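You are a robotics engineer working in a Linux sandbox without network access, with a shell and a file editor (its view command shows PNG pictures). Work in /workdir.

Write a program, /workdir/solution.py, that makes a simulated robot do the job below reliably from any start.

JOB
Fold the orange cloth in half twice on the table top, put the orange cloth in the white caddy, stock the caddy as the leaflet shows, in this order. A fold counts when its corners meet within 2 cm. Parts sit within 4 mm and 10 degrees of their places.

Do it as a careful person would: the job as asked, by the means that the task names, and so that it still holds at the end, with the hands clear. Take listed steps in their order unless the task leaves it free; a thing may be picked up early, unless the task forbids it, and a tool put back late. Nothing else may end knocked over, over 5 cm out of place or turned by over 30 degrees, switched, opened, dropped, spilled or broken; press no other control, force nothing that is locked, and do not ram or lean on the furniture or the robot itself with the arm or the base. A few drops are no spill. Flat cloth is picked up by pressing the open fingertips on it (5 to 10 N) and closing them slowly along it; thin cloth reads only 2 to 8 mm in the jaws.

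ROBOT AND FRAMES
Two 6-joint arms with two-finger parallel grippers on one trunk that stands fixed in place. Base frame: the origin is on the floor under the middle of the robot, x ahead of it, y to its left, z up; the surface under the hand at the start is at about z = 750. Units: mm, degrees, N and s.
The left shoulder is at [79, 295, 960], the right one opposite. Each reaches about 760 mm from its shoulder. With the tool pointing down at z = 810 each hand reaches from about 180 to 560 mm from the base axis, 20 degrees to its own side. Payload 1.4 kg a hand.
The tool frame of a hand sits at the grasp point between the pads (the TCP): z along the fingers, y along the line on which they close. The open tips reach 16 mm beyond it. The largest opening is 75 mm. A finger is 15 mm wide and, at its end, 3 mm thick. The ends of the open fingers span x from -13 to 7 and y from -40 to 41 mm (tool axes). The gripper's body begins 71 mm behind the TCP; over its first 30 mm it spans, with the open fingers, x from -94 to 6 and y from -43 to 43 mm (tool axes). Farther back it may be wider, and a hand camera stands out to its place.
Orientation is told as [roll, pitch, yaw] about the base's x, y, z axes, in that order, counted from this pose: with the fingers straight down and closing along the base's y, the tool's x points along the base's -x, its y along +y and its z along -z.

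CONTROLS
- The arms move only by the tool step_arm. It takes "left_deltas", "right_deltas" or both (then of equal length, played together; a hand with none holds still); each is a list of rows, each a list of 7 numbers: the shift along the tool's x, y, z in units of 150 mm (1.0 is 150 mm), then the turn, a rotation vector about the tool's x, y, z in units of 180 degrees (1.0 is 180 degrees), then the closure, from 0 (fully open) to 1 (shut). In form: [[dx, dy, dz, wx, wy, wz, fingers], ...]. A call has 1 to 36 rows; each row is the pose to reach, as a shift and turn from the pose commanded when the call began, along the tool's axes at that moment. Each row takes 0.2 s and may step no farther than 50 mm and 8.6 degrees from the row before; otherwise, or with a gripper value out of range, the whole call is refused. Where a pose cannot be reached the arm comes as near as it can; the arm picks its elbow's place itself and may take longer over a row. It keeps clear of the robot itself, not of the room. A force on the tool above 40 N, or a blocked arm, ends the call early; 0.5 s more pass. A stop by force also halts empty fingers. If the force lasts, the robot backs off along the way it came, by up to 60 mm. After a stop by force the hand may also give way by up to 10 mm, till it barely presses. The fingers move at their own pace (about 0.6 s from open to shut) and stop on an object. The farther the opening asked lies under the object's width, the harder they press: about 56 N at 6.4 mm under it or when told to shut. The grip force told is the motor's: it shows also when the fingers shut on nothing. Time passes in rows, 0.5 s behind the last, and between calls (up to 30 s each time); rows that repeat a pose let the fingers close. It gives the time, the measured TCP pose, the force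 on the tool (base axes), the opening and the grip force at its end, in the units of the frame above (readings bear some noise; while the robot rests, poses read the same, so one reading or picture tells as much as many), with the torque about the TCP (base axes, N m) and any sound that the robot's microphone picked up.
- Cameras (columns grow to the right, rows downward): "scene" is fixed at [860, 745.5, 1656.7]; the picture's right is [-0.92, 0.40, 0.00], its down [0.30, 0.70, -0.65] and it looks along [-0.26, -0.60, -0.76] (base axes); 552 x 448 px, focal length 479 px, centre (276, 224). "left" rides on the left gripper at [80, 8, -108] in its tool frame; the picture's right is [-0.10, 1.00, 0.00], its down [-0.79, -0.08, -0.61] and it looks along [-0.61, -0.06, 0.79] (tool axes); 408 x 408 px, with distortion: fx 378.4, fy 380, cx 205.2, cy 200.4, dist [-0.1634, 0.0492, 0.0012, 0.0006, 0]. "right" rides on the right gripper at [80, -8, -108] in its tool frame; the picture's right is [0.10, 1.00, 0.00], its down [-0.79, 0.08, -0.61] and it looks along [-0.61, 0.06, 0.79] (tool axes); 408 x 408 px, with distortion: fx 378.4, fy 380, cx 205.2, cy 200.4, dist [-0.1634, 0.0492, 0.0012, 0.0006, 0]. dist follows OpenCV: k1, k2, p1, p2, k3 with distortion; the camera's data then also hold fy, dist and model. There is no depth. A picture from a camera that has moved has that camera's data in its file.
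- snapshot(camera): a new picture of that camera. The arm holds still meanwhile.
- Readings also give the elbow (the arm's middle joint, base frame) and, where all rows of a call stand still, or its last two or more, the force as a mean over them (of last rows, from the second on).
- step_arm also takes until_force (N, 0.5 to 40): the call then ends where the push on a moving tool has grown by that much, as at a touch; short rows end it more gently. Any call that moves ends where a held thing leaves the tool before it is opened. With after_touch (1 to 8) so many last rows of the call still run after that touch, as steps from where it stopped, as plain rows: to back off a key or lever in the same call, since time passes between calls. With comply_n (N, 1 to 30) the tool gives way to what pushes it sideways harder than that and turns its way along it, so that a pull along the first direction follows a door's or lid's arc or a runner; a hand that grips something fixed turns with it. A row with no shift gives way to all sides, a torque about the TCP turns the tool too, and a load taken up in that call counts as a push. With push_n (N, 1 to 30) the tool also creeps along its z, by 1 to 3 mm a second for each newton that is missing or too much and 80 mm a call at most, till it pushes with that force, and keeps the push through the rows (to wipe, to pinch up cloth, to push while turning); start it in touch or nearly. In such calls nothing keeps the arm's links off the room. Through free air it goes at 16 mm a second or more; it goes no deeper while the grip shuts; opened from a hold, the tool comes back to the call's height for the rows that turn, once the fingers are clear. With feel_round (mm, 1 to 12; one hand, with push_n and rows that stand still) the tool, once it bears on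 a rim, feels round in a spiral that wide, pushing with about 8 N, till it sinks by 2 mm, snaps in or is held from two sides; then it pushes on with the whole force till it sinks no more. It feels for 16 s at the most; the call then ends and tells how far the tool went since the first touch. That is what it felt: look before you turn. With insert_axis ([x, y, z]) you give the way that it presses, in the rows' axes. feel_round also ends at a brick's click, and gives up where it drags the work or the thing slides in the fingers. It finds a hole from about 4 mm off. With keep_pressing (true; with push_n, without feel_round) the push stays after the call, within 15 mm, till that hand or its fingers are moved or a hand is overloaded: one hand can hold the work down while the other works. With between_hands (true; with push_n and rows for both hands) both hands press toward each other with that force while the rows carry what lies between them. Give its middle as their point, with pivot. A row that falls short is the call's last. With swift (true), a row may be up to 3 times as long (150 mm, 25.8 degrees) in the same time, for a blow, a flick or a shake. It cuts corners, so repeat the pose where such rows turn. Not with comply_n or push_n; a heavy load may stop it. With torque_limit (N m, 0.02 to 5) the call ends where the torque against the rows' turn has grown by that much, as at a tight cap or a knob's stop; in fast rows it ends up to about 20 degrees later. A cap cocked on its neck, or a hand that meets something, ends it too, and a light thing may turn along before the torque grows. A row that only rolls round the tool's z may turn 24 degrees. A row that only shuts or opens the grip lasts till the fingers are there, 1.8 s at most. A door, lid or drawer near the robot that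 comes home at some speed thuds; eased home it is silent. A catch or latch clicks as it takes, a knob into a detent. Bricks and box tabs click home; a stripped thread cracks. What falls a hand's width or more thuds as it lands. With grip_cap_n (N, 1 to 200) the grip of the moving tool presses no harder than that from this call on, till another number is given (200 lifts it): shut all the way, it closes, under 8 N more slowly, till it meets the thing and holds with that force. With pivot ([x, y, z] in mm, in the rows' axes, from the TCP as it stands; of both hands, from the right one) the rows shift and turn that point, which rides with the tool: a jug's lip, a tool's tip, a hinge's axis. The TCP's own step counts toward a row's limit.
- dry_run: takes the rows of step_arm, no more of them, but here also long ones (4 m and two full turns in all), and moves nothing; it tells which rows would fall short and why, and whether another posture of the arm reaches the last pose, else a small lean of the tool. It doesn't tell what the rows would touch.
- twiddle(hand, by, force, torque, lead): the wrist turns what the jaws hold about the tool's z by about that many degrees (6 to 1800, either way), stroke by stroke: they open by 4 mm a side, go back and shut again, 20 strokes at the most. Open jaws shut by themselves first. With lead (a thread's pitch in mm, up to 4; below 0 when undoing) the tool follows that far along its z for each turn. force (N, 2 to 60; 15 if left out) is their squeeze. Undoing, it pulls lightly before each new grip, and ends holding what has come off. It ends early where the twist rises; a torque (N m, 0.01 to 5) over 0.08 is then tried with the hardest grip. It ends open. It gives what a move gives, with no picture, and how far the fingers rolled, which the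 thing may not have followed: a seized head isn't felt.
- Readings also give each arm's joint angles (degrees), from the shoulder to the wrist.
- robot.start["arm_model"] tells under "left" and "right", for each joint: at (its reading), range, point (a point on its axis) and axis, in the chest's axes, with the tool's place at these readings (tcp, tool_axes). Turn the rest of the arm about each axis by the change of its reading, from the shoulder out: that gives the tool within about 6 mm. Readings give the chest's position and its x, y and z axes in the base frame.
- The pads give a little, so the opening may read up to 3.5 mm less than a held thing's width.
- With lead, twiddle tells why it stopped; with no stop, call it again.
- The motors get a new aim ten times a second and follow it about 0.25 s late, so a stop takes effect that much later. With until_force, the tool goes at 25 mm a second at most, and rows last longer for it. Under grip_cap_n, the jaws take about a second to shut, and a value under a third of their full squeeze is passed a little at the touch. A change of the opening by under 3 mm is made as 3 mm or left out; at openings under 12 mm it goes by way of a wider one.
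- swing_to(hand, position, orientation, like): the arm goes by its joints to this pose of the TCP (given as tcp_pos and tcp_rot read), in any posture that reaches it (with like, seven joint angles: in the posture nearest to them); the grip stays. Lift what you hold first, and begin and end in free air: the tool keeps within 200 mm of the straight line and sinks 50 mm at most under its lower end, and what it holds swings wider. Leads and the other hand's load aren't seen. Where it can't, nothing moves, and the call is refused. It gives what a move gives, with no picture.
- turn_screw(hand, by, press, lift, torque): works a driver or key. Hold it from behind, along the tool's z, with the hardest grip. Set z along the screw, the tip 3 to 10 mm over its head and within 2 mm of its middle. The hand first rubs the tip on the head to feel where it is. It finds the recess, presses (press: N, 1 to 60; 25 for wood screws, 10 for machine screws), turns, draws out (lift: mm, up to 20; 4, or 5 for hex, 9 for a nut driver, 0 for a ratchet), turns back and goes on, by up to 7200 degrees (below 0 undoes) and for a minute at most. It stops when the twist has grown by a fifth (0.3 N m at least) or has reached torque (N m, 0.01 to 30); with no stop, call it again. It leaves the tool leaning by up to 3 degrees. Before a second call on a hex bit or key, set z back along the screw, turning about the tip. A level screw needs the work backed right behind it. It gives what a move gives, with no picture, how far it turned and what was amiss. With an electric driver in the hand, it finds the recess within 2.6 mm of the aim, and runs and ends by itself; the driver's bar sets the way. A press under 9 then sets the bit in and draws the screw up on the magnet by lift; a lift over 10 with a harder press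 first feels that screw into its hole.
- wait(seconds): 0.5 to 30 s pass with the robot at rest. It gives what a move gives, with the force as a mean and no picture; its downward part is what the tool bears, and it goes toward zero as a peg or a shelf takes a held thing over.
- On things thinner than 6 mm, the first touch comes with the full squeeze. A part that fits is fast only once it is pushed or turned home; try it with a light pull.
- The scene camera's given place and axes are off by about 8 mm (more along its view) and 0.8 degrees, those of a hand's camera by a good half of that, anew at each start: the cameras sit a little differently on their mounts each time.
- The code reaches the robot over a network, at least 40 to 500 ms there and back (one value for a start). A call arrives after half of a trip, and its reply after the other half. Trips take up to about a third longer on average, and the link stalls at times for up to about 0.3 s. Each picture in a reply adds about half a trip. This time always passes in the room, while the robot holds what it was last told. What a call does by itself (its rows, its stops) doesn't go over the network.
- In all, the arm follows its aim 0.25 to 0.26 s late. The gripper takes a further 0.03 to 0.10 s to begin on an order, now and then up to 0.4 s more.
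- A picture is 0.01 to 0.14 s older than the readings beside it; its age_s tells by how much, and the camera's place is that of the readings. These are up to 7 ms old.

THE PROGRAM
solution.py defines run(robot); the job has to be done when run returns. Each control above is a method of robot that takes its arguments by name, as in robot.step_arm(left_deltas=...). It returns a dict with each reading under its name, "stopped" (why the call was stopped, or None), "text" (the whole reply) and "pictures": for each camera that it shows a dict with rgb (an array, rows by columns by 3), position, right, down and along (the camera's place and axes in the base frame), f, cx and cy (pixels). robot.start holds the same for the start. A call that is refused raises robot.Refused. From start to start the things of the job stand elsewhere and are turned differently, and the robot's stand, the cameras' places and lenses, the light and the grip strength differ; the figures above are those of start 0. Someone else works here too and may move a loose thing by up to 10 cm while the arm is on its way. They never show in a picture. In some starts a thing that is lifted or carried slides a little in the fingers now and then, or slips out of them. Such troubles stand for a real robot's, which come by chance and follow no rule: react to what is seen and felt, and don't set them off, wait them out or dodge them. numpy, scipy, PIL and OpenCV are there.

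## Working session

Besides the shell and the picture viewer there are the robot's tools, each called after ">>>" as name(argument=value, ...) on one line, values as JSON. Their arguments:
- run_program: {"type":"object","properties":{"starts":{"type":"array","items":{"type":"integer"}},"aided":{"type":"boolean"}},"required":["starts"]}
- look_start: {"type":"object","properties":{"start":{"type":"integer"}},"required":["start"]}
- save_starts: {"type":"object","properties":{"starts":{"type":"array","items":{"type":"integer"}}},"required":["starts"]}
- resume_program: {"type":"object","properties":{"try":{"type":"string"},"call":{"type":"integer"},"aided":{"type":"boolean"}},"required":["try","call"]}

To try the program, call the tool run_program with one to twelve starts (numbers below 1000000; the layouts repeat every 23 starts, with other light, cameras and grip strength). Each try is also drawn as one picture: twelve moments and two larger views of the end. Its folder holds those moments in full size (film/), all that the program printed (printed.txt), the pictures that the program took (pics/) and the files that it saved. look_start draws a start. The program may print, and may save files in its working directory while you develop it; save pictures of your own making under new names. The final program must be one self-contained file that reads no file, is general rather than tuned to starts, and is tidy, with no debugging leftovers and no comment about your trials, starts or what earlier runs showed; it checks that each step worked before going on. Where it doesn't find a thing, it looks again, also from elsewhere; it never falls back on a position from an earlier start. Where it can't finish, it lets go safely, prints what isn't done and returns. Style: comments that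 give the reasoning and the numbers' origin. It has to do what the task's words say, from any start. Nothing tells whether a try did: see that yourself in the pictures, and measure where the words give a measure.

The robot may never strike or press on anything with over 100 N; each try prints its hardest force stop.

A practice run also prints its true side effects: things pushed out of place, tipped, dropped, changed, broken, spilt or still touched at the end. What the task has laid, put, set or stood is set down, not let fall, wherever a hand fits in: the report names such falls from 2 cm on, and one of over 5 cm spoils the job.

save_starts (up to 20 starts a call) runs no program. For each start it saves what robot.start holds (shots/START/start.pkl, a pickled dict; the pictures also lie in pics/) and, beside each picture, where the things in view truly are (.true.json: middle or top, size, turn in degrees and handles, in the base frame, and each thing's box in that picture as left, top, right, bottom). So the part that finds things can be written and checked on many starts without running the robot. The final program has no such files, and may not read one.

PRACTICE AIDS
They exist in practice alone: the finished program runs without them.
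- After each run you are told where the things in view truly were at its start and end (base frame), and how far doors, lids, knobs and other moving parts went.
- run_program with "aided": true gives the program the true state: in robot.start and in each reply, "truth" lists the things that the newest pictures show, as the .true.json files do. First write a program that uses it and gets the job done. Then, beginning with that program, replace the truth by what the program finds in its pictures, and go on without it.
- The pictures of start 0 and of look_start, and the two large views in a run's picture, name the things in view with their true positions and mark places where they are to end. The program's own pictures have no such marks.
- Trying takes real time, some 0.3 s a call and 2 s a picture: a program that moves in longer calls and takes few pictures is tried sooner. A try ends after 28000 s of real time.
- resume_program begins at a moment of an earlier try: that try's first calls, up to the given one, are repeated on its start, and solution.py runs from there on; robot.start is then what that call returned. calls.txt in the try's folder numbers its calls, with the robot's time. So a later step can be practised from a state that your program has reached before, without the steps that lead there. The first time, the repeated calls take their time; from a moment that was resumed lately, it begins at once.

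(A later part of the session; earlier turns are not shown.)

```bash
cd /workdir; cat src/40_caddy.py src/50_survey.py
```

```text
# ------------------------------------------------------------------ the caddy

# Measured in its pictures. Origin: on the table under the tray's middle; y points to the holes.
CADDY_HALF, TRAY_BACK, BLOCK_FRONT, BLOCK_BACK = 125.0, -97.0, 98.0, 154.0
TRAY_FLOOR, TRAY_RIM, BLOCK_TOP, WALL = 4.0, 22.0, 36.0, 4.5
HOLE_X, HOLE_Y, CHAMFER = (-95.7, -46.7, 4.2, 60.1, 104.0), 126.2, 2.6
HOLE_RADII, HOLE_DEPTH = (15.8, 18.4, 18.4, 6.2, 6.7), 32.0


def flat_pose(spot):
    """The pose of something that stands on the table at spot = (x, y, yaw)."""
    return at_height(spot, TABLE_Z), turn(spot[2] * Z)


def caddy_boxes(pose):
    """The block with the holes and the tray's three other walls."""
    across, along = (-CADDY_HALF, CADDY_HALF), (TRAY_BACK, BLOCK_FRONT)
    return [box(pose, across, (BLOCK_FRONT - WALL, BLOCK_BACK), (0, BLOCK_TOP)),
            box(pose, across, (TRAY_BACK, TRAY_BACK + WALL), (0, TRAY_RIM)),
            *[box(pose, (x, x + WALL), along, (0, TRAY_RIM)) for x in (-CADDY_HALF, CADDY_HALF - WALL)]]


def caddy_edges(eye, density=1):
    """Points on the caddy's outline and in its holes as seen from `eye`, with their tangents. The
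    white side is always on the same hand of the tangent."""
    points, outward = [], []

    def ridge(a, b, face1, face2, rounding, n):
        p = np.linspace(a, b, n * density) - rounding * (face1 + face2)
        d1, d2 = (eye - p) @ face1, (eye - p) @ face2
        normal = unit(abs(d2)[:, None] * face1 + abs(d1)[:, None] * face2)
        outline = (d1 * d2 < 0) & (np.minimum(abs(d1), abs(d2)) > 6)    # just one face is seen
        points.append((p + rounding * normal)[outline])
        outward.append(normal[outline])

    for z_tray, z_block, face, rounding in ((0, 0, -Z, 3.5), (TRAY_RIM, BLOCK_TOP, Z, 1.8)):
        for s in (-1, 1):
            x = s * CADDY_HALF
            ridge((x, TRAY_BACK + 14, z_tray), (x, BLOCK_FRONT - 30, z_tray), s * X, face, rounding, 14)
            ridge((x, BLOCK_FRONT + 6, z_block), (x, BLOCK_BACK - 4, z_block), s * X, face, 0, 5)
        ridge((14 - CADDY_HALF, TRAY_BACK, z_tray), (CADDY_HALF - 14, TRAY_BACK, z_tray), -Y, face, rounding, 20)
        ridge((4 - CADDY_HALF, BLOCK_BACK, z_block), (CADDY_HALF - 4, BLOCK_BACK, z_block), Y, face, 0, 20)
    for s in (-1, 1):
        ridge((s * CADDY_HALF, BLOCK_BACK, 4), (s * CADDY_HALF, BLOCK_BACK, BLOCK_TOP - 4), s * X, Y, 0, 3)
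    for x, radius in zip(HOLE_X, HOLE_RADII):
        middle = vec(x, HOLE_Y, BLOCK_TOP)
        out = toward(np.arange(0, 360, (18 if radius > 10 else 36) / density))
        rims = [(radius, -CHAMFER), (radius + CHAMFER, 0)]
        for (r, z), (other_r, other_z) in (rims, rims[::-1]):    # each rim counts where it is seen inside the other
            p = middle + r * out + z * Z
            sight = eye - p
            seen = norm((p + sight * ((other_z - z) / sight[:, 2:]) - middle)[:, :2]) < other_r
            normal = unit(np.cross(np.cross(Z, out), sight))
            points.append(p[seen])
            outward.append((-np.sign((normal * out).sum(1))[:, None] * normal)[seen])
    points = np.vstack(points)
    return points, unit(np.cross(np.vstack(outward), points - eye))


def spot_caddy(view):
    """A rough (x, y, yaw) of the caddy in a picture, and a score up to 1 for it: half for a white
    square in dark surroundings, half for the row of three large holes."""
    cell = 5.0
    xs, ys = np.arange(250, 1100, cell), np.arange(-900, 900, cell)
    around = np.stack(np.meshgrid(*[np.arange(-48, 49) * cell] * 2), -1)
    white = cv2.GaussianBlur(view.tone.min(2), (0, 0), 0.8)
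    dark, bright = np.percentile(white[view.clear > 0], (30, 97))

    def plan(z):
        spots = view.project(np.stack([*np.meshgrid(xs, ys), np.full((len(ys), len(xs)), TABLE_Z + z)], -1))
        seen = view.shows(spots)
        return np.clip((pick(white, spots) - dark) / (bright - dark), 0, 1) * seen, seen

    def share(where):
        return where / where.sum()

    def weighed(image, weights):
        return cv2.filter2D(image.astype(np.float32), -1, weights.astype(np.float32), borderType=cv2.BORDER_CONSTANT)

    level, seen = plan(TRAY_RIM / 2)
    whiteness = np.clip(3 * level - 1.3, -1, 1) * seen
    level, near = plan(BLOCK_TOP)[0], around[42:-42, 42:-42]
    rims = [(abs(norm(near) - 24) < 3) & (near @ toward(side)[:2] > 12) for side in range(0, 360, 90)]
    depth = np.min([weighed(level, share(rim) - share(norm(near) < 14)) for rim in rims], 0)
    holes = cv2.dilate(np.clip(4 * depth, 0, 1), np.ones((3, 3)))
    best = (0.0, np.zeros(3))
    for yaw in np.arange(0, 360, 6.0):
        x, y = np.moveaxis(around @ turn(yaw * Z)[:2, :2], -1, 0)
        beyond = np.maximum(abs(x) - CADDY_HALF, np.maximum(TRAY_BACK - y, y - BLOCK_BACK))
        score = weighed(whiteness, share(beyond < -3) - share(abs(beyond - 21) < 12)) / 4
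        for hole in HOLE_X[:3]:
            score += np.roll(holes, -np.round(turn(yaw * Z)[:2, :2] @ (hole, HOLE_Y) / cell).astype(int), (1, 0)) / 6
        _, score, _, (i, j) = cv2.minMaxLoc(score)
        if score > best[0]:
            best = score, vec(xs[i], ys[j], yaw)
    return best


def sight_caddy(view, eye, search):
    """The camera's pose in the caddy's frame from the caddy's edges, starting from the guess `eye`
    that may be off by `search` pixels. Returns it with its information matrix, or None."""
    white = view.tone.min(2)
    if search > 6:
        du, dv = [slope * view.clear for slope in slopes(white, 2.5)]
        shifts = grid(*[range(-search, search + 1, 3)] * 2)
        points, tangents = caddy_edges(eye[0])
        best = (-np.inf, eye)
        for roll in np.linspace(-1, 1, 7) * search / 10:
            for nearer in np.linspace(-1, 1, 3) * search / 4:
                guess = compose(eye, (nearer * Z, turn(roll * Z)))
                spots, steps = view.across(points, tangents, guess)
                near = norm(spots - view.centre) < 300
                tried = spots[near] + shifts[:, None]
                score = np.clip(pick(du, tried) * steps[near, 0] + pick(dv, tried) * steps[near, 1], -0.1, 0.5).sum(1)
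                if score.max() > best[0]:
                    u, v = np.degrees(shifts[score.argmax()] / view.focal)
                    best = score.max(), (guess[0], guess[1] @ turn(vec(v, -u, 0)))
        eye = best[1]
    image = cv2.GaussianBlur(white, (0, 0), 0.9)
    for reach in (8, 5, 3, 2):
        points, tangents = caddy_edges(eye[0])
        spots, steps = view.across(points, tangents, eye)
        found, weight = view.edges(image, spots, steps, reach, lambda d: d / 0.6)
        x, miss, information = robust_fit(lambda x: ((view.project(points, nudged(eye, x)) - found) * steps).sum(1) * weight,
                                          np.zeros(6), reach / 5, (np.zeros(6), np.r_[[10] * 3, [3] * 3]))
        eye = nudged(eye, x)
    good = (weight > 0.4) & (abs(miss) < 0.7)
    if good.sum() < max(35, 0.45 * view.shows(spots).sum()):
        return None
    return eye, information / 0.5 ** 2    # an edge is found to half a pixel



# ------------------------------------------------------------------ knowing where the hands are

TABLE_END = 715.0    # mm from the caddy's middle to the table's right end


def warmth(view):
    """High on wood and on the cloth, about zero on the floor and on all that is grey."""
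    return view.tone[..., 0] - view.tone[..., 2]


def redness(view):
    return cv2.GaussianBlur(view.tone[..., 0] - view.tone[..., 1], (0, 0), 0.8)


def orange(view):
    """1 where the picture has the cloth's colour. On wood, red exceeds green by a third as much."""
    return (redness(view) > 1.2 + 0.11 * view.tone[..., 0]).astype(np.float32)


def sight_edge(view, frame, search, slant):
    """Two spots in the picture on the table's near edge, which may lie `search` mm and `slant` degrees
    off the x axis of `frame`; or None. Beyond the edge nothing is as brown as the wood."""
    view = copy.copy(view)
    view.clear = view.clear * (1 - cv2.dilate(orange(view), np.ones((9, 9))))
    along = np.arange(-400, 900, 5.0)
    along = along[view.shows(view.project(carried(frame, np.outer(along, X)))) | (search > 30)]
    if len(along) < 8:
        return None
    middle = (view.on_level(view.centre, TABLE_Z)[0] - frame[0]) @ frame[1][:, 0]
    lines = grid(np.arange(-search, search + 1, 1.5), np.arange(-slant, slant + 0.1, 1.0))
    inward = lines[:, :1] + np.tan(np.radians(lines[:, 1:])) * (along - middle)
    points = carried(frame, along[:, None] * X + inward[..., None] * Y)
    brown = cv2.GaussianBlur(np.clip(warmth(view), 0.3, 1.8), (0, 0), 1.0)
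    inside, outside = [view.project(points + side * 2.5 * frame[1][:, 1]) for side in (1, -1)]
    contrast = (pick(brown, inside) - pick(brown, outside)) * view.shows(inside) * view.shows(outside)
    points = points[contrast.sum(1).argmax()]
    spots, steps = view.across(points, np.broadcast_to(frame[1][:, 0], points.shape))
    found, weight = view.edges(brown, spots, steps, 4, lambda d: d / 0.25)
    good = weight > 0.5
    if good.sum() < 8:
        return None
    flat = view.on_level(found[good], TABLE_Z)[:, :2]
    line = cv2.fitLine(flat.astype(np.float32), cv2.DIST_HUBER, 0.5, 0.01, 0.001)[:, 0]
    off, on = (flat - line[2:]) @ vec(-line[1], line[0]), (flat - line[2:]) @ line[:2]
    on = on[abs(off) < 1.2]
    if len(on) < max(8, 0.5 * view.shows(spots).sum()):
        return None
    return view.project(np.array([at_height(line[2:] + s * line[:2], TABLE_Z) for s in np.percentile(on, (15, 85))]))


class Survey:
    """A Kalman filter over the flaws of both arms, the table's near edge and the caddy, each of the two
    as (x, y, yaw). The caddy stands level and its shape is known, so a picture of it tells where that
    camera truly is; a picture of the edge tells it across the edge."""

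    EDGE, CADDY = slice(-6, -3), slice(-3, None)

    def __init__(self, robot):
        self.robot = robot
        self.arms = {side: Arm(robot, side) for side in TURRET}
        self.room = Room(self.arms)
        self.stated = {side: stated_mount(robot, side) for side in TURRET}
        self.mounts = dict(self.stated)
        n = len(FLAW_SIZES)
        self.slices = {"left": slice(0, n), "right": slice(n, 2 * n)}
        self.x = np.zeros(2 * n + 6)
        self.cov = np.diag(np.r_[FLAW_SIZES, FLAW_SIZES, np.ones(6)] ** 2)

    @property
    def caddy(self):
        return flat_pose(self.x[self.CADDY])

    def guess(self, which, spot, cov):
        """Forgets where the caddy or the edge was."""
        self.x[which] = spot
        self.cov[which], self.cov[:, which] = 0, 0
        self.cov[which, which] = cov
        self.publish()

    def publish(self):
        for side, arm in self.arms.items():
            arm.flaws = self.x[self.slices[side]].copy()
        if self.room.frame is not None:
            self.room.frame = flat_pose(self.x[self.EDGE])
            self.room.boxes["table"] = [box(self.room.frame, (-600, TABLE_END), (0, 900), (-100, 0))]
            self.room.boxes["caddy"] = caddy_boxes(self.caddy)

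    def camera(self, view, x):
        return compose(flawed(view.side, view.q, x[self.slices[view.side]]), self.mounts[view.side])

    def update(self, view):
        """Brings a view's pose up to what is now known."""
        view.pose = self.camera(view, self.x)
        hide_hand(view, self.mounts[view.side], view.gap)
        return view

    def picture(self, arm):
        view = View(self.robot.snapshot(camera=arm.side)["pictures"][arm.side])
        # The wrist creeps on after a move. The picture's stated pose tells where it is now.
        place, axes = compose(view.pose, relative(self.stated[arm.side], (np.zeros(3), np.eye(3))))
        arm.reading = place, Rotation.from_matrix(axes).as_matrix()
        view.side, view.q, view.gap = arm.side, arm.q - BACKLASH * arm.lead, arm.gap
        return self.update(view)

    def fuse(self, view, misses, noise, limit):
        """Kalman step, unless the surprise (chi squared) is over `limit`. Returns whether it was made."""
        x = self.x
        for _ in range(2):
            miss, slope = jacobian(misses, x)
            surprise = miss + slope @ (self.x - x)
            spread = np.linalg.inv(slope @ self.cov @ slope.T + noise)
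            gain = self.cov @ slope.T @ spread
            x = self.x - gain @ surprise
        if surprise @ spread @ surprise > limit:
            return False
        self.x, self.cov = x, self.cov - gain @ slope @ self.cov
        self.publish()
        self.update(view)
        return True

    def see_caddy(self, view, search):
        def expected(x):
            return relative(flat_pose(x[self.CADDY]), self.camera(view, x))

        def misses(x):
            place, axes = expected(x)
            return np.r_[place - eye[0], turn_of(axes @ eye[1].T)]

        sighting = sight_caddy(self.update(view), expected(self.x), search)
        if sighting is None:
            return False
        eye, information = sighting
        # What the model of the flaws leaves unexplained: about 0.7 mm and 0.1 degrees.
        return self.fuse(view, misses, np.linalg.inv(information) + np.diag(np.repeat([0.7, 0.1], 3) ** 2), 80)

    def see_edge(self, view, search=15, slant=3):
        def misses(x):
            """How far the two spots' rays meet the table off the edge."""
            place, axes = relative(flat_pose(x[self.EDGE]), self.camera(view, x))
            turned = rays @ axes.T
            return place[1] - place[2] * turned[:, 1] / turned[:, 2]

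        spots = sight_edge(self.update(view), self.room.frame, search, slant)
        if spots is None:
            return False
        rays = view.rays(spots) @ view.pose[1]
        return self.fuse(view, misses, np.eye(2) * 0.5 ** 2 + 0.8 ** 2, 40)

    def vantage(self, arm, points, distance, earlier=(), but=()):
        """A pose from which the camera has the points in sight from about that far and steeply, and
        from another side than in the `earlier` views. None if there is none."""
        target, mount = points.mean(0), self.mounts[arm.side]
        turns = grid(range(-45, 46, 15), range(-35, 66, 10), range(-100, 101, 20), (1, 1.2, 1.5, 1.9, 2.4))
        axes = tool(arm.bearing(target) + turns[:, 0], turns[:, 1], turns[:, 2])
        poses = placed(target, axes, mount[0] + SIGHT * distance * turns[:, 3:])
        q, sight = arm.joints(poses), axes @ SIGHT
        lens = View(self.robot.start["pictures"][arm.side])
        hide_hand(lens, mount, FULL_GAP)
        lens.clear = cv2.erode(lens.clear, np.ones((25, 25)), borderValue=0)
        hidden = ~lens.shows(lens.project((points - poses[0][:, None]) @ axes, mount))
        cost = 6 * hidden.mean(1) + 2 * np.log(turns[:, 3]) + 3 * (1 + sight[:, 2]) + abs(q - arm.q).max(1) / 120
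        cost += 1000 * (joint_room(q).min(1) < 6)
        for view in earlier:
            cost += 2 * np.exp(-(norm(sight - unit(target - view.pose[0])) / 0.35) ** 2)
            cost += np.exp(-((q[:, 5] - view.q[5]) / 40) ** 2) * (view.side == arm.side)
        for name, balls in self.room.things.items():
            if name not in but:    # things that stand in the line of sight
                offsets = balls[:, :3] - target
                before = -sight @ offsets.T
                cost += 2 * ((before > 0) & (norm(offsets) ** 2 - before ** 2 < (balls[:, 3] + 15) ** 2)).any(1)
        best = np.argsort(cost)[:400]
        strain = self.room.strain(arm, chosen(poses, best), FULL_GAP, (self.room.other(arm).side,), margin=25)
        index = (cost[best] + strain).argmin()
        return chosen(poses, best[index]) if strain[index] < 10 and cost[best[index]] < 1000 else None

    def look(self, arm, points, distance, **options):
        pose = self.vantage(arm, points, distance, **options)
        if pose is None:
            raise Trouble(f"the {arm.side} hand finds no place to look from")
        self.room.travel(arm, pose, opening=None if len(arm.load) else FULL_GAP)
        return self.picture(arm)

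    def caddy_corners(self):
        return carried(self.caddy, grid((-110, 110), (-80, 140), [TRAY_RIM]))

    def search_views(self):
        """The scene camera's picture, in which the arms may hide much, then each hand's from high up."""
        yield View(self.robot.snapshot(camera="scene")["pictures"]["scene"])
        for side, bearings in (("left", (0, 35, -35)), ("right", (10, -35))):
            for bearing in bearings:
                spot = at_height(TURRET[side] + 600 * toward(bearing), TABLE_Z)
                yield self.look(self.arms[side], spot[None], 560)

    def calibrate(self, arm, views=()):
        """Looks at the caddy from three sides. Returns whether it was recognised in two of them."""
        views = list(views)
        while len(views) < 3:
            views.append(self.look(arm, self.caddy_corners(), 320, earlier=views))
        self.mounts[arm.side] = true_mount(views, self.stated[arm.side])
        known = self.x.copy(), self.cov.copy()
        if sum(self.see_caddy(view, 48) for view in views) >= 2:
            return True
        self.x, self.cov = known
        self.publish()
        return False

    def find_caddy(self):
        """Follows each hint with closer looks. Returns the arm that has recognised the caddy."""
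        loosely = np.diag(vec(40, 40, 10) ** 2)
        for view in self.search_views():
            score, spot = spot_caddy(view)
            for _ in range(3):
                if score < 0.58:    # other things score up to 0.55
                    break
                self.guess(self.CADDY, spot, loosely)
                arm = min(self.arms.values(), key=lambda arm: norm(TURRET[arm.side][:2] - spot[:2]))
                pose = self.vantage(arm, self.caddy_corners(), 320)
                if pose is None:
                    break
                self.room.travel(arm, pose)
                view = self.picture(arm)
                score, spot = spot_caddy(view)
                if score > 0.68:
                    self.guess(self.CADDY, spot, loosely)
                    if self.calibrate(arm, [view]):
                        return arm
        raise Trouble("the caddy was not found")

    def begin(self):
        """Finds the caddy and the table's edge, and with them the errors of both arms."""
        for side, arm in self.arms.items():
            arm.swing(PARKED[side])
        near = self.find_caddy()
        far = self.room.other(near)
        # The tray faces the robot, so the edge runs before it, roughly along its front.
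        axes = self.caddy[1]
        self.room.frame = self.caddy
        self.guess(self.EDGE, np.r_[carried(self.caddy, (TRAY_BACK - 70) * Y)[:2], self.x[-1]],
                   axes @ np.diag(vec(0.01, 80, 15) ** 2) @ axes.T)
        views = []
        for x in (260, 150, -150):
            views.append(self.look(near, self.room.at(vec(x - 120, x + 120, x), vec(0, 0, 170)), 380))
            if self.see_edge(views[-1], 100, 20):
                break
        else:
            raise Trouble("the table's edge was not found")
        self.room.park(near)
        if not (self.calibrate(far) or self.calibrate(far)):
            raise Trouble(f"the {far.side} camera does not recognise the caddy")
        return views
```

```bash
cd /workdir; cat src/60_parts.py
```

```text
# ------------------------------------------------------------------ seeing the parts

# The parts' colours by the range of their hue, their least saturation and their least chroma (of 255).
# The funnel's amber lies just between the cloth (hue 19) and the wood (hue 26, but dull and dark).
HUES = {"yellow": (35, 60, 0.45, 20), "red": (348, 369, 0.45, 20), "blue": (200, 233, 0.25, 12),
        "green": (120, 168, 0.3, 10), "amber": (20.3, 32, 0.66, 48)}
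COLOURS = [*HUES, "white"]


def bottle(colour):
    return [(0, 16.3, "white"), (2, 18, "white"), (18.5, 18, colour), (21.4, 18, "white"), (41.7, 18, colour),
            (51, 18, "white"), (58, 18, "white"), (73.5, 10, None), (74.2, 11.2, colour), (89, 11.2, colour)]


# The parts in the leaflet's order, which is also that of the holes. All are round. Their outlines
# were measured in their pictures: (height, radius, colour from there up).
OUTLINES = {
    "spray": [(1, 13.3, "yellow"), (17, 13.3, None), (17, 15.5, "blue"), (20, 15.5, "white"), (41.2, 15.5, "blue"),
              (51.2, 15.5, None), (51.2, 13.3, "yellow"), (62, 13.3, None), (70, 11, "blue"), (88, 11, None),
              (92, 7, "blue"), (112, 7, None), (116, 7, None)],
    "refill bottle": bottle("yellow"),
    "water bottle": bottle("red"),
    "funnel": [(0, 4, "amber"), (31.5, 5, "amber"), (51, 23, "amber"), (62, 23, "amber")],
    "brush": [(0, 6.2, "green"), (33, 6.2, "green"), (70, 6.2, "green"), (78, 4.5, None), (79, 6.5, None),
              (113, 6.5, None)]}


def ramp(value, middle, width):
    return np.clip((value - middle) / width + 0.5, 0, 1)


def likeness(view):
    """How well each pixel fits each colour, from 0 to 1."""
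    if not hasattr(view, "likeness"):
        hue, saturation, value = cv2.split(cv2.cvtColor(cv2.GaussianBlur(view.tone ** 2, (0, 0), 0.7), cv2.COLOR_RGB2HSV))
        view.likeness = {name: ramp(-abs(wrap(hue - (low + high) / 2)), (low - high) / 2, (high - low) / 5)
                         * ramp(saturation, least, 0.12) * ramp(saturation * value, chroma, chroma / 2)
                         for name, (low, high, least, chroma) in HUES.items()}
        view.likeness["white"] = ramp(-saturation, -0.27, 0.12) * ramp(value, 70, 100)
    return view.likeness


def along(axis):
    """Axes whose z is `axis`."""
    side = unit(np.cross(axis, np.where(abs(axis[..., 2:]) > 0.9, X, Z)))
    return np.stack([side, np.cross(axis, side), axis], -1)


class Part:
    """A part's shape, and its pose: that of the middle of its foot, with z along its length."""

    def __init__(self, name):
        self.name, self.pose = name, None
        *sizes, self.colours = zip(*OUTLINES[name])
        self.heights, self.radii = np.array(sizes, float)
        self.length, self.radius = self.heights[-1], self.radii.max()
        self.slim = self.radii[0] < 10    # it stands only in a hole, or barely
        self.bands = [(*self.heights[i:i + 2], *self.radii[i:i + 2], colour)
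                      for i, colour in enumerate(self.colours[:-1]) if colour]

    @property
    def upright(self):
        return self.pose[1][2, 2] > 0.9

    def resting(self, place, axis):
        """The pose, standing or lying, in which the part rests at a place with its length about along
        `axis`. It may be on the table or 6 mm higher, on the board or the cloth: the middle is taken."""
        if axis[..., 2].max() > 0.7:
            return at_height(place, TABLE_Z + 2), along(Z + 0 * axis)
        # Lying, a slim part's foot and its widest place touch the table.
        low = self.radii[0] if self.slim else self.radius
        rise = np.arctan2(self.radius - low, self.heights[self.radii.argmax()])
        return at_height(place, TABLE_Z + 2 + low), along(toward(heading(axis)) * np.cos(rise) + np.sin(rise) * Z)

    def radius_at(self, height):
        return np.interp(height, self.heights, self.radii, 0, 0)

    def balls(self, pose=None):
        heights = np.linspace(8, self.length - 8, 9)
        radii = np.max([self.radius_at(heights + step) for step in (-6, 0, 6)], 0)
        return np.c_[carried(pose or self.pose, np.outer(heights, Z)), np.maximum(radii, 10) + 1]

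    def hides(self, points, eye):
        """Whether the part stands between the eye and points, all in its own frame."""
        way = points[:, None] + unit(eye - points)[:, None] * np.geomspace(2, 200, 40)[:, None]
        return (norm(way[..., :2]) < self.radius_at(way[..., 2]) - 0.4).any(1)

    def covers(self, points, eye, pose=None):
        """The same in the base frame."""
        place, axes = pose or self.pose
        return self.hides((points - place) @ axes, (eye - place) @ axes)

    def match(self, view, feet, axes, sunk):
        """For many feet and directions of the length: the summed evidence of the colours, and its weight."""
        sight = unit(view.pose[0] - feet - axes * self.length / 2)
        side = np.cross(axes, sight)
        sideways, endways = norm(side), np.maximum((axes * sight).sum(1), 0)
        side = unit(side)
        frames = np.stack([np.cross(side, axes), side, axes], 1)    # x faces the camera
        # Probes on each colour, and beside it where that colour is not to be.
        probes = []
        for low, high, r_low, r_high, colour in (band for band in self.bands if band[1] > sunk):
            n = int((high - low) / 12) + 1
            for share in (np.arange(n) + 0.5) / n:
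                height, radius = low + share * (high - low), r_low + share * (r_high - r_low)
                size = sideways * min(high - low, 10) * (0.3 if colour == "white" else 1)
                probes.append((radius * toward(vec(-45, 0, 45)) + height * Z, colour, size, 1))
                if colour != "white" and radius > self.radii[-1] - 3:
                    probes.append(((radius + 4) * toward(vec(-90, 90)) + height * Z, colour, size, -0.7))
        if self.colours[-1]:
            radius, top = self.radii[-1], self.length * Z
            probes.append((0.7 * radius * toward(np.arange(0, 360, 60)) + top, self.colours[-1], endways * radius, 1))
            probes.append(((radius + 4) * toward(np.arange(80, 281, 40)) + top, self.colours[-1], endways * radius, -0.7))
        total, weight = 0, 0
        for points, colour, size, sign in probes:
            spots = view.project(feet[:, None] + points @ frames)
            counts = view.shows(spots) * size[:, None]
            total += sign * (counts * pick(likeness(view)[colour], spots)).sum(1)
            weight += max(sign, 0) * counts.sum(1)
        return total, weight

    def edges(self, eye):
        """Points where the part's colours end as seen from `eye` in its frame, the unit vectors that
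        lead out of the colour there, and the colours' numbers."""
        points, outward, colours = [], [], []
        azimuth, ring = heading(eye), toward(np.arange(0, 360, 15))
        for low, high, r_low, r_high, colour in self.bands:
            slope = (r_high - r_low) / (high - low)
            heights = np.linspace(low, high, int((high - low) / 4) + 2)[:-1] + min(2, (high - low) / 2)
            radii = r_low + slope * (heights - low)
            cosine = (r_low + slope * (eye[2] - low)) / norm(eye[:2])    # where the sight grazes the band
            for out in toward(azimuth + np.degrees(np.arccos(cosine)) * vec(1, -1)) if abs(cosine) < 1 else ():
                points.append(np.outer(radii, out) + np.outer(heights, Z))
                outward.append(np.tile(unit(out - slope * Z), (len(heights), 1)))
            for height, radius, way in ((low, r_low, -1), (high, r_high, 1)):
                p = radius * ring + height * Z
                sight = unit(eye - p)
                front = (sight * (ring - slope * Z)).sum(1) > 0
                end = height in self.heights[[0, -1]]
                # An end face has the band's colour, so its rim shows where just one of the two is seen.
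                seen = front != (way * sight[:, 2] > 0) if end else front & (
                    [c for a, b, *_, c in self.bands if (b, a)[way > 0] == height] != [colour])
                normal = unit(np.cross(np.cross(Z, ring), sight))
                inside = np.where(front[:, None], -way * (Z + slope * ring), -ring)
                points.append(p[seen])
                outward.append((-np.sign((normal * inside).sum(1))[:, None] * normal)[seen])
            colours += [COLOURS.index(colour)] * (sum(map(len, points)) - len(colours))
        points, outward, colours = np.vstack(points), np.vstack(outward), np.array(colours)
        seen = ~self.hides(points, eye)
        return points[seen], outward[seen], colours[seen]

    def outline(self, view, pose, others, sunk):
        """The edges that a picture can show: points, their spots, the steps out of them, their colours."""
        points, outward, colours = self.edges((view.pose[0] - pose[0]) @ pose[1])
        spots = view.project(carried(pose, points))
        steps = unit(view.project(carried(pose, points + 0.1 * outward)) - spots)
        seen = view.shows(spots) & (points[:, 2] >= sunk)
        for other in others:
            seen &= ~other.covers(carried(pose, points), view.pose[0])
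        return points[seen], spots[seen], steps[seen], colours[seen]

    def fit(self, view, pose, spread, others=(), sunk=0):
        """Fits the pose to the edges in a picture. `spread` is how far it may be off, in its own axes:
        three shifts and two turns. Its lowest `sunk` mm may be hidden in a hole. Returns the pose and
        the share of its edges that were found, which is -1 if the picture cannot show them."""
        maps = np.dstack([cv2.GaussianBlur(one, (0, 0), 1.3) for one in likeness(view).values()])
        image, spread = np.dstack([cv2.GaussianBlur(view.tone, (0, 0), 0.8), maps]), vec(*spread)

        def moved(x):
            return compose(pose, (x[:3], turn(np.r_[x[3:], 0])))

        def strength(slope):
            fading = -slope[np.arange(len(colours)), :, 3 + colours]
            return norm(slope[..., :3]) / 0.4 * np.clip(fading / 0.06, 0, 1)

        # First by the colours alone, over a grid of shifts.
        points, spots, steps, colours = self.outline(view, pose, others, sunk)
        if len(points) < 12:
            return pose, -1.0
        shifts = grid(*[np.arange(-int(1.2 * s), int(1.2 * s) + 1) * 2 for s in spread[:3]])
        moves = view.project(carried(pose, points.mean(0) + shifts)) - view.project(carried(pose, points.mean(0)))
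        _, first = np.unique(np.round(moves / 2)[np.argsort(norm(shifts / spread[:3]))], axis=0, return_index=True)
        tried = np.argsort(norm(shifts / spread[:3]))[first]
        inside, outside = [pick(maps, spots + side * steps + moves[tried, None])[:, np.arange(len(colours)), colours]
                           for side in (-2.5, 2.5)]
        x = np.r_[shifts[tried[(inside - outside).sum(1).argmax()]], 0, 0]
        for reach in (6, 4, 3, 2, 2):
            points, spots, steps, colours = self.outline(view, moved(x), others, sunk)
            if len(points) < 12:
                return pose, -1.0
            found, weight = view.edges(image, spots, steps, reach, strength)
            x, miss, _ = robust_fit(lambda x: ((view.project(carried(moved(x), points)) - found) * steps).sum(1) * weight,
                                    x, reach / 4, (np.zeros(5), spread / 2), 3)
        return moved(x), ((weight > 0.4) & (abs(miss) < 1)).mean()

    def search(self, views, places, lying):
        """The pose over `places` on the table, standing or lying, that fits the pictures' colours best."""
        low, high, radius, _, colour = max((band for band in self.bands if band[4] != "white"),
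                                           key=lambda band: min(band[1] - band[0], 9) * band[2] + band[0] / 100)
        height = (low + high) / 2    # the middle of the most striking band: only places with its colour are tried
        foot, frames = self.resting(np.zeros(3), toward(np.arange(0, 360, 10)) if lying else Z[None])
        axes = frames[..., 2]
        anchors = places + (foot[2] - TABLE_Z + height * axes[0, 2]) * Z
        evidence = 0
        for view in views:
            spots = view.project(anchors + radius * (not lying) * unit((view.pose[0] - anchors) * vec(1, 1, 0)))
            evidence += pick(cv2.dilate(likeness(view)[colour], np.ones((9, 9))), spots) * view.shows(spots)
        anchors = anchors[np.argsort(-evidence)[:500 if lying else 3000]]
        feet, axes = (anchors[:, None] - height * axes).reshape(-1, 3), np.tile(axes, (len(anchors), 1))
        sunk = HOLE_DEPTH + 1 if self.slim and not lying else 0
        total, weight = np.sum([self.match(view, feet, axes, sunk) for view in views], 0)
        best = (total / (weight + 0.15 * weight.max() + 1e-6)).argmax()
        return feet[best], along(axes[best])
```

```bash
cd /workdir; cat src/65_kit.py
```

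```text
# ------------------------------------------------------------------ handling the parts

SEEN = 0.27    # a part that is there shows 0.35 to 0.9 of its edges, a wrong guess under 0.25
# Tool axes: the place on the pads where a part's axis is to lie. A lying part is taken nearer to the
# fingertips, which then stay off the table.
PAD, PAD_END = vec(-3, 0, 0), vec(0, 0, 8)
# Heights at which a part is gripped: on its straight flank, with the fingertips just above a hole's rim.
GRIP_HEIGHTS = {"spray": 58, "refill bottle": 57, "water bottle": 57, "funnel": 62, "brush": 62}
SEARCHED = 285    # mm from the table's edge: the strip in which the things of the job stand
NO_LOAD = np.zeros((0, 4))


class Cramped(Trouble):
    """No hand has the room to take a part."""


def backed(pose, distance):
    return pose[0] - distance * pose[1][..., 2], pose[1]


def stands(pose):
    return pose[1][2, 2] > 0.9


class Kit:
    """Finds the five parts, and carries them."""

    def __init__(self, survey):
        self.survey, self.room, self.arms = survey, survey.room, list(survey.arms.values())
        self.parts = [Part(name) for name in OUTLINES]
        self.views, self.level, self.seated = [], None, []
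        self.arm = self.part = self.hold = None    # who carries what, and its pose in the hand

    def note(self, part, pose):
        part.pose = pose
        self.room.things.pop(part.name, None)
        if pose is not None:
            self.room.things[part.name] = part.balls()

    def others(self, part):
        return [other for other in self.parts if other is not part and other.pose is not None]

    def balls(self):
        return np.vstack([NO_LOAD, *[part.balls() for part in self.others(None)]])

    def check(self, part, view, pose, slack=10):
        """The pose near a guess at which a part rests, and the share of its edges that the picture shows.
        One picture tells the distance poorly, so the height is held to that of a resting part."""
        pose = part.resting(pose[0], pose[1][:, 2])
        spread = (slack, slack, 0.8, 0.5, 0.5) if stands(pose) else (slack, 0.8, slack, 0.8, 12)
        pose, share = part.fit(view, pose, spread, self.others(part), (HOLE_DEPTH + 1) * (stands(pose) and part.slim))
        return part.resting(pose[0], pose[1][:, 2]), share

    def recognise(self, part, views):
        """A part's pose if two of the pictures agree on it, else None."""
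        places = self.room.at(*grid(np.arange(-250, TABLE_END, 4), np.arange(-8, SEARCHED + 30, 4)).T)
        places = places[np.any([view.shows(view.project(places + 40 * Z)) for view in views], 0)]
        best = (SEEN, None)
        for lying in (False, True):
            guess = part.search(views, places, lying)
            fits = sorted((self.check(part, view, guess, 5) for view in views), key=lambda fit: -fit[1])[:2]
            shares = [share for _, share in fits if share >= 0] or [0]
            if np.mean(shares) > best[0]:
                agreed = len(shares) == 2 and shares[1] > 0.7 * SEEN
                best = np.mean(shares), blend(fits[0][0], fits[1][0], 0.5) if agreed else None
                if best[0] > 0.6:
                    break
        return best[1]

    def find(self, parts, x=520):
        """Looks along the table, first around x, until these parts are found."""
        for part in parts:
            self.note(part, None)
        # An unknown part may stand anywhere.
        self.room.boxes["unknown"] = [box(self.room.frame, (-600, TABLE_END), (0, 900), (0, 125))]
        self.views = []
        for middle in np.minimum(x + vec(0, 0, 0, -150, -150, 100, 100, -350, -350, -550, -550), TABLE_END - 110):
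            area = self.room.at(*grid((middle - 125, middle + 125), (10, 250), (40,)).T)
            for arm in sorted(self.arms, key=lambda arm: norm(area.mean(0) - TURRET[arm.side])):
                pose = self.survey.vantage(arm, area, 380, self.views[-2:])
                if pose is not None:
                    self.room.travel(arm, pose, ("unknown",) * bool(fingertips(arm)[2] < TABLE_Z + 125), FULL_GAP)
                    self.views.append(self.survey.picture(arm))
                    break
            for part in parts:
                if part.pose is None and len(self.views) >= 2:
                    self.note(part, self.recognise(part, self.views[-4:]))
            if all(part.pose is not None for part in parts):
                break
        del self.room.boxes["unknown"]
        if any(part.pose is None for part in parts):
            raise Trouble("not found: " + ", ".join(part.name for part in parts if part.pose is None))

    def begin(self):
        # Behind the strip stand other things: low ones first, then sprayers and a carton, and on the
        # left the leaflet.
        frame, brush = self.room.frame, self.parts[-1]
        self.room.boxes["behind"] = [box(frame, (190, TABLE_END), (SEARCHED, 900), (0, 75)),
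                                     box(frame, (190, TABLE_END), (400, 900), (0, 135)),
                                     box(frame, (-600, 190), (370, 900), (0, 300))]
        self.find(self.parts)
        self.level = self.level_spots()
        if brush.upright:    # it stands near the right end of a block, which may be turned by 15 degrees
            self.room.boxes["holder"] = [box((at_height(brush.pose[0], TABLE_Z), frame[1]), (-96, 30), (-35, 35), (0, 38))]

    def ratings(self, arm, poses, gap, part, retreat):
        """How ill each of many poses, with the way back from it, suits the hand; inf where it cannot be."""
        costs = np.full(len(poses[0]), np.inf)
        rooms = joint_room(arm.joints(poses))
        tried = np.flatnonzero(rooms.min(1) > 3)
        poses, but = chosen(poses, tried), (part.name, self.room.other(arm).side)
        misfits = np.hstack([self.room.misfits(arm, pose, gap, but) for pose in (poses, *retreat(poses))])
        cramped = (np.maximum(25 - rooms[tried], 0) ** 2).sum(1) / 400
        tips = body(arm, poses, gap)[:, :TIP_BALLS]
        fits = (misfits.max(1, initial=0) < 2) & ((tips[..., 2] - tips[..., 3]).min(1, initial=np.inf) > TABLE_Z + 3)
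        costs[tried] = np.where(fits, (misfits ** 2).sum(1) / 3 + cramped, np.inf)
        return costs

    def opening(self, part):
        return 2 * part.radius + 18

    def reach_in(self, part, height):
        """How far the hand goes forward from where it looks to where it grips."""
        return part.length - height + 32 if part.upright else 65

    def plan(self, part, goals, heights):
        """The arm, the grip (as a pose of the hand in the part's frame) and the one of the goals that best
        let the part be taken and set down; or None."""
        # Tilts count from the part's length. The camera sees a held part and its hole best when the
        # hand leans a little; a part that stays lying is best taken from above.
        if stands(goals[0]):
            tilts = np.arange(-65, 66, 13 if part.upright else 5)
            awkward = ((tilts - 15) / 40) ** 2
        else:
            tilts = np.r_[-130:-49:10, 50:131:10]
            awkward = ((abs(tilts) - 90) / 40) ** 2
        azimuths = np.arange(0, 360, 9)
        grips = grid(heights, tilts, azimuths)
        local = placed(grips[:, :1] * Z, tool(grips[:, 2], grips[:, 1]), PAD if part.upright else PAD_END)
        best, way_in = (np.inf, None), self.reach_in(part, min(heights))
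        for arm in self.arms:
            taking = self.ratings(arm, compose(part.pose, local), self.opening(part), part,
                                  lambda poses: (backed(poses, way_in), shifted(poses, 45 * Z))).reshape(-1, len(azimuths))
            useful = np.flatnonzero(np.repeat(np.isfinite(taking.min(1)), len(azimuths)))
            for rank, goal in enumerate(goals if len(useful) else ()):
                setting = np.full(len(grips), np.inf)
                setting[useful] = self.ratings(arm, compose(goal, chosen(local, useful)), self.opening(part) - 6, part,
                                               lambda poses: (backed(poses, 50), shifted(poses, 60 * Z)))
                setting = setting.reshape(taking.shape)
                costs = (taking + (setting.min(1, keepdims=True) if stands(goal) else setting)).ravel()
                costs += np.interp(grips[:, 1], tilts, awkward) + 0.3 * rank
                if costs.min() < best[0]:
                    best = costs.min(), (arm, chosen(local, costs.argmin()), goal)
        return best[1]

    def take(self, part, goals, heights):
        """Grips a part and lifts it. Returns the one of the goals that it is to go to."""
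        for _ in range(6):
            plan = self.plan(part, goals, heights)
            if plan is None:
                raise Cramped(f"no hand can take the {part.name} and set it down")
            arm, local, goal = plan
            way_in, before = self.reach_in(part, local[0][2]), part.pose
            self.room.travel(arm, backed(compose(before, local), way_in), (), FULL_GAP)
            pose, share = self.check(part, self.survey.picture(arm), before)
            if share < SEEN:
                self.find([part], self.room.local(before[0])[0])
                continue
            self.note(part, pose)
            if apart(before, pose)[0] > 15:
                continue
            grasp = compose(pose, local)
            if not arm.move(backed(grasp, way_in - 10), backed(grasp, 18), speed=110, opening=self.opening(part)):
                arm.move(grasp, speed=50)
                arm.settle(grasp, 2.5, 1)
                grip({arm: [0] * 3}, grip_cap_n=15 if part.name == "funnel" else 40)
                if abs(arm.gap + 1.5 - 2 * part.radius) < 3:
                    # The pads have centred the part between them; its x axis is taken along theirs.
                    place, axes = relative(arm.pose, pose)
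                    axis, start = unit(axes[:, 2] * vec(1, 0, 1)), arm.pose
                    if not arm.move(shifted(start, 12 * Z), shifted(start, 45 * Z), speed=60, free=False):
                        self.note(part, None)
                        self.arm, self.part = arm, part
                        self.holding((place * vec(1, 0, 1), np.c_[np.cross(Y, axis), Y, axis]))
                        return goal
                    arm.move(shifted(arm.pose, -6 * Z), speed=30, free=False)    # it slid out: let it stand again
                grip({arm: [self.opening(part)] * 2})
            arm.move(backed(arm.pose, way_in), speed=100)
        raise Trouble(f"the {part.name} could not be gripped")

    def holding(self, hold):
        self.hold = hold
        self.arm.load = NO_LOAD if hold is None else self.part.balls(hold)
        if hold is None:
            self.arm = self.part = None

    @property
    def held(self):
        return compose(self.arm.pose, self.hold)

    def in_hand(self, view, felt=False):
        """Corrects the held part's pose by a picture. Returns whether the part was seen. Its depth in
        the grip is kept unless it has clearly slid; if that depth was `felt`, it is kept anyway."""
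        part, arm = self.part, self.arm
        pose, share = part.fit(view, self.held, (8, 1.5, 0.8, 1, 6))
        if not felt:
            slid, slid_share = part.fit(view, pose, (4, 1.5, 10, 1, 4))
            if slid_share > share and norm(slid[0] - pose[0]) > 8:
                pose, share = slid, slid_share
        if share < SEEN:
            guesses = [compose(arm.pose, compose((np.zeros(3), about(Y, tilt)), compose(self.hold, (-slide * Z, np.eye(3)))))
                       for slide, tilt in grid((0, 20, 40), (0, 15, -15))]
            other, other_share = max((part.fit(view, guess, (8, 1.5, 10, 1, 8)) for guess in guesses), key=lambda fit: fit[1])
            if other_share > share + 0.15:
                pose, share = other, other_share
        if share > 0.6 * SEEN:
            self.holding(relative(arm.pose, pose))
        return share > 0.6 * SEEN

    def setting(self, foot, like=None):
        """The hand's pose that stands the held part on `foot`, turned as it suits best or as in `like`."""
        arm, grasp = self.arm, relative(self.hold, (np.zeros(3), np.eye(3)))
        if like is not None:
            return compose((foot, about(Z, heading(like[1] @ self.hold[1][:, 1]) - 90)), grasp)
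        poses = compose((foot, about(Z, np.arange(0, 360, 3.0))), grasp)
        arm.load = NO_LOAD
        but = (self.room.other(arm).side,)
        costs = sum(self.room.strain(arm, pose, self.opening(self.part) - 6, but)
                    for pose in (poses, backed(poses, 50), shifted(poses, 60 * Z))) / 3
        costs += (np.maximum(25 - joint_room(arm.joints(poses)), 0) ** 2).sum(1) / 400
        self.holding(self.hold)
        if costs.min() > 60:
            raise Trouble(f"the hand cannot set the {self.part.name} down as it holds it")
        return chosen(poses, costs.argmin())

    def release(self):
        """Opens the fingers where the part rests, draws back and takes a picture of it."""
        arm, part = self.arm, self.part
        arm.relax()
        pose, height = self.held, norm(self.hold[0])
        grip({arm: [arm.gap + 6, self.opening(part) - 6]})
        self.holding(None)
        self.note(part, part.resting(pose[0], pose[1][:, 2]))
        start = arm.pose
        arm.move(backed(start, 15), backed(start, 35), speed=70)
        arm.move(backed(start, self.reach_in(part, height)), speed=110, opening=min(self.opening(part) + 14, FULL_GAP))
        return self.survey.picture(arm)

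    def level_spots(self):
        """Places well to the right of the cloth where the pictures show only board or only wood."""
        spots = self.room.at(*grid(np.arange(490, TABLE_END - 25, 10), np.arange(40, 250, 10), (2,)).T)
        disc = np.vstack([radius * toward(np.arange(0, 360, 20)) for radius in (9, 18, 27)])
        plain = 0
        for view in self.views:
            view = view.without(self.balls())
            seen = view.project(spots[:, None] + disc)
            brown = pick(cv2.GaussianBlur(warmth(view), (0, 0), 1.5), seen)
            even = (np.ptp(brown, axis=1) < 1.3) & (brown.min(1) > -1.6) & (brown.max(1) < 4)
            plain += np.where(even, 1, -1) * view.shows(seen).all(1)
        return spots[plain > 0]

    def free_spots(self):
        """Up to five level places, as poses, with the most room around them."""
        air = self.room.air(np.c_[self.level + 35 * Z, np.full(len(self.level), 18)], ("table",))
        rating = np.minimum(air, 50) - abs(self.room.local(self.level)[:, 0] - 540) / 20
        spots = []
        for index in np.argsort(-rating):
            if air[index] > 8 and all(norm(self.level[index] - other) > 35 for other in spots):
                spots.append(self.level[index])
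        if not spots:
            raise Trouble("there is no free place to stand a bottle")
        return [(spot, np.eye(3)) for spot in spots[:5]]

    def stand_up(self, part):
        """Takes a bottle aslant and stands it on a free place."""
        heights = GRIP_HEIGHTS[part.name] - vec(5, 17)
        if self.plan(part, self.free_spots(), heights) is None:
            self.lay_out(part, heights)
        self.set_down(self.take(part, self.free_spots(), heights)[0])

    def lay_out(self, part, heights):
        """Moves a lying bottle to where a hand can take it aslant: the cloth's place if that is free."""
        start, middle, by_foot = part.pose, part.length / 2 * Z, (14, 27, 40)
        for x, y in ((330, 130), (650, 170), (530, 90), self.room.local(carried(start, middle))[:2]):
            goals = []
            for angle in range(0, 360, 30):
                goal = placed(self.room.at(x, y, part.radius + 2), along(toward(angle)), middle)
                self.note(part, goal)
                if self.room.air(part.balls(), (part.name, "table")).min() > 5 and self.plan(part, self.free_spots(), heights):
                    goals.append(goal)
            self.note(part, start)
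            if goals and self.plan(part, goals, by_foot):
                break
        else:
            raise Cramped(f"no hand can take the lying {part.name}")
        goal = self.take(part, goals, by_foot)
        spin = about(Z, heading(goal[1][:, 2]) - heading(self.held[1][:, 2]))
        pose = placed(carried(goal, middle), spin @ self.arm.pose[1], carried(self.hold, middle))
        self.room.travel(self.arm, shifted(pose, 35 * Z), speed=170)
        self.arm.move(shifted(pose, 10 * Z), shifted(pose, -5 * Z), speed=30, free=False)
        pose, share = self.check(part, self.release(), part.pose)
        self.note(part, pose)

    def make_room(self, part):
        """Sets the nearest standing bottle farther away from a part."""
        def distance(pose):
            return norm((pose[0] - part.pose[0])[:2])

        for other in sorted(self.others(part), key=lambda other: distance(other.pose)):
            if other.upright and not other.slim and other not in self.seated:
                goals = [goal for goal in self.free_spots() if distance(goal) > distance(other.pose) + 20]
                goals.sort(key=distance, reverse=True)
                if goals and self.plan(other, goals, (GRIP_HEIGHTS[other.name],)):
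                    self.level = np.vstack([self.level, other.pose[0]])
                    return self.set_down(self.take(other, goals, (GRIP_HEIGHTS[other.name],))[0])
        raise Trouble(f"no room can be made around the {part.name}")

    def set_down(self, foot):
        """Stands the held part on a free place."""
        arm, part, pose = self.arm, self.part, self.setting(foot)
        self.room.travel(arm, shifted(pose, 35 * Z), speed=170)
        arm.move(shifted(pose, 22 * Z), speed=60)
        self.in_hand(self.survey.picture(arm))
        pose = self.setting(foot, pose)
        arm.move(shifted(pose, 12 * Z), shifted(pose, -8 * Z), speed=25, free=False)    # feel for either level
        pose, share = self.check(part, self.release(), part.pose)
        self.note(part, pose if share > SEEN else None)
        if share < SEEN:
            raise Trouble(f"the {part.name} does not stand")

    def after_trouble(self):
        """Finds out whether a carried part is still in the hand, and empties a hand that has lost it."""
        arm = self.arm
        if arm is not None and (arm.gap < 5 or not self.in_hand(self.survey.picture(arm))):
            grip({arm: [self.opening(self.part)] * 2})
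            self.holding(None)
```

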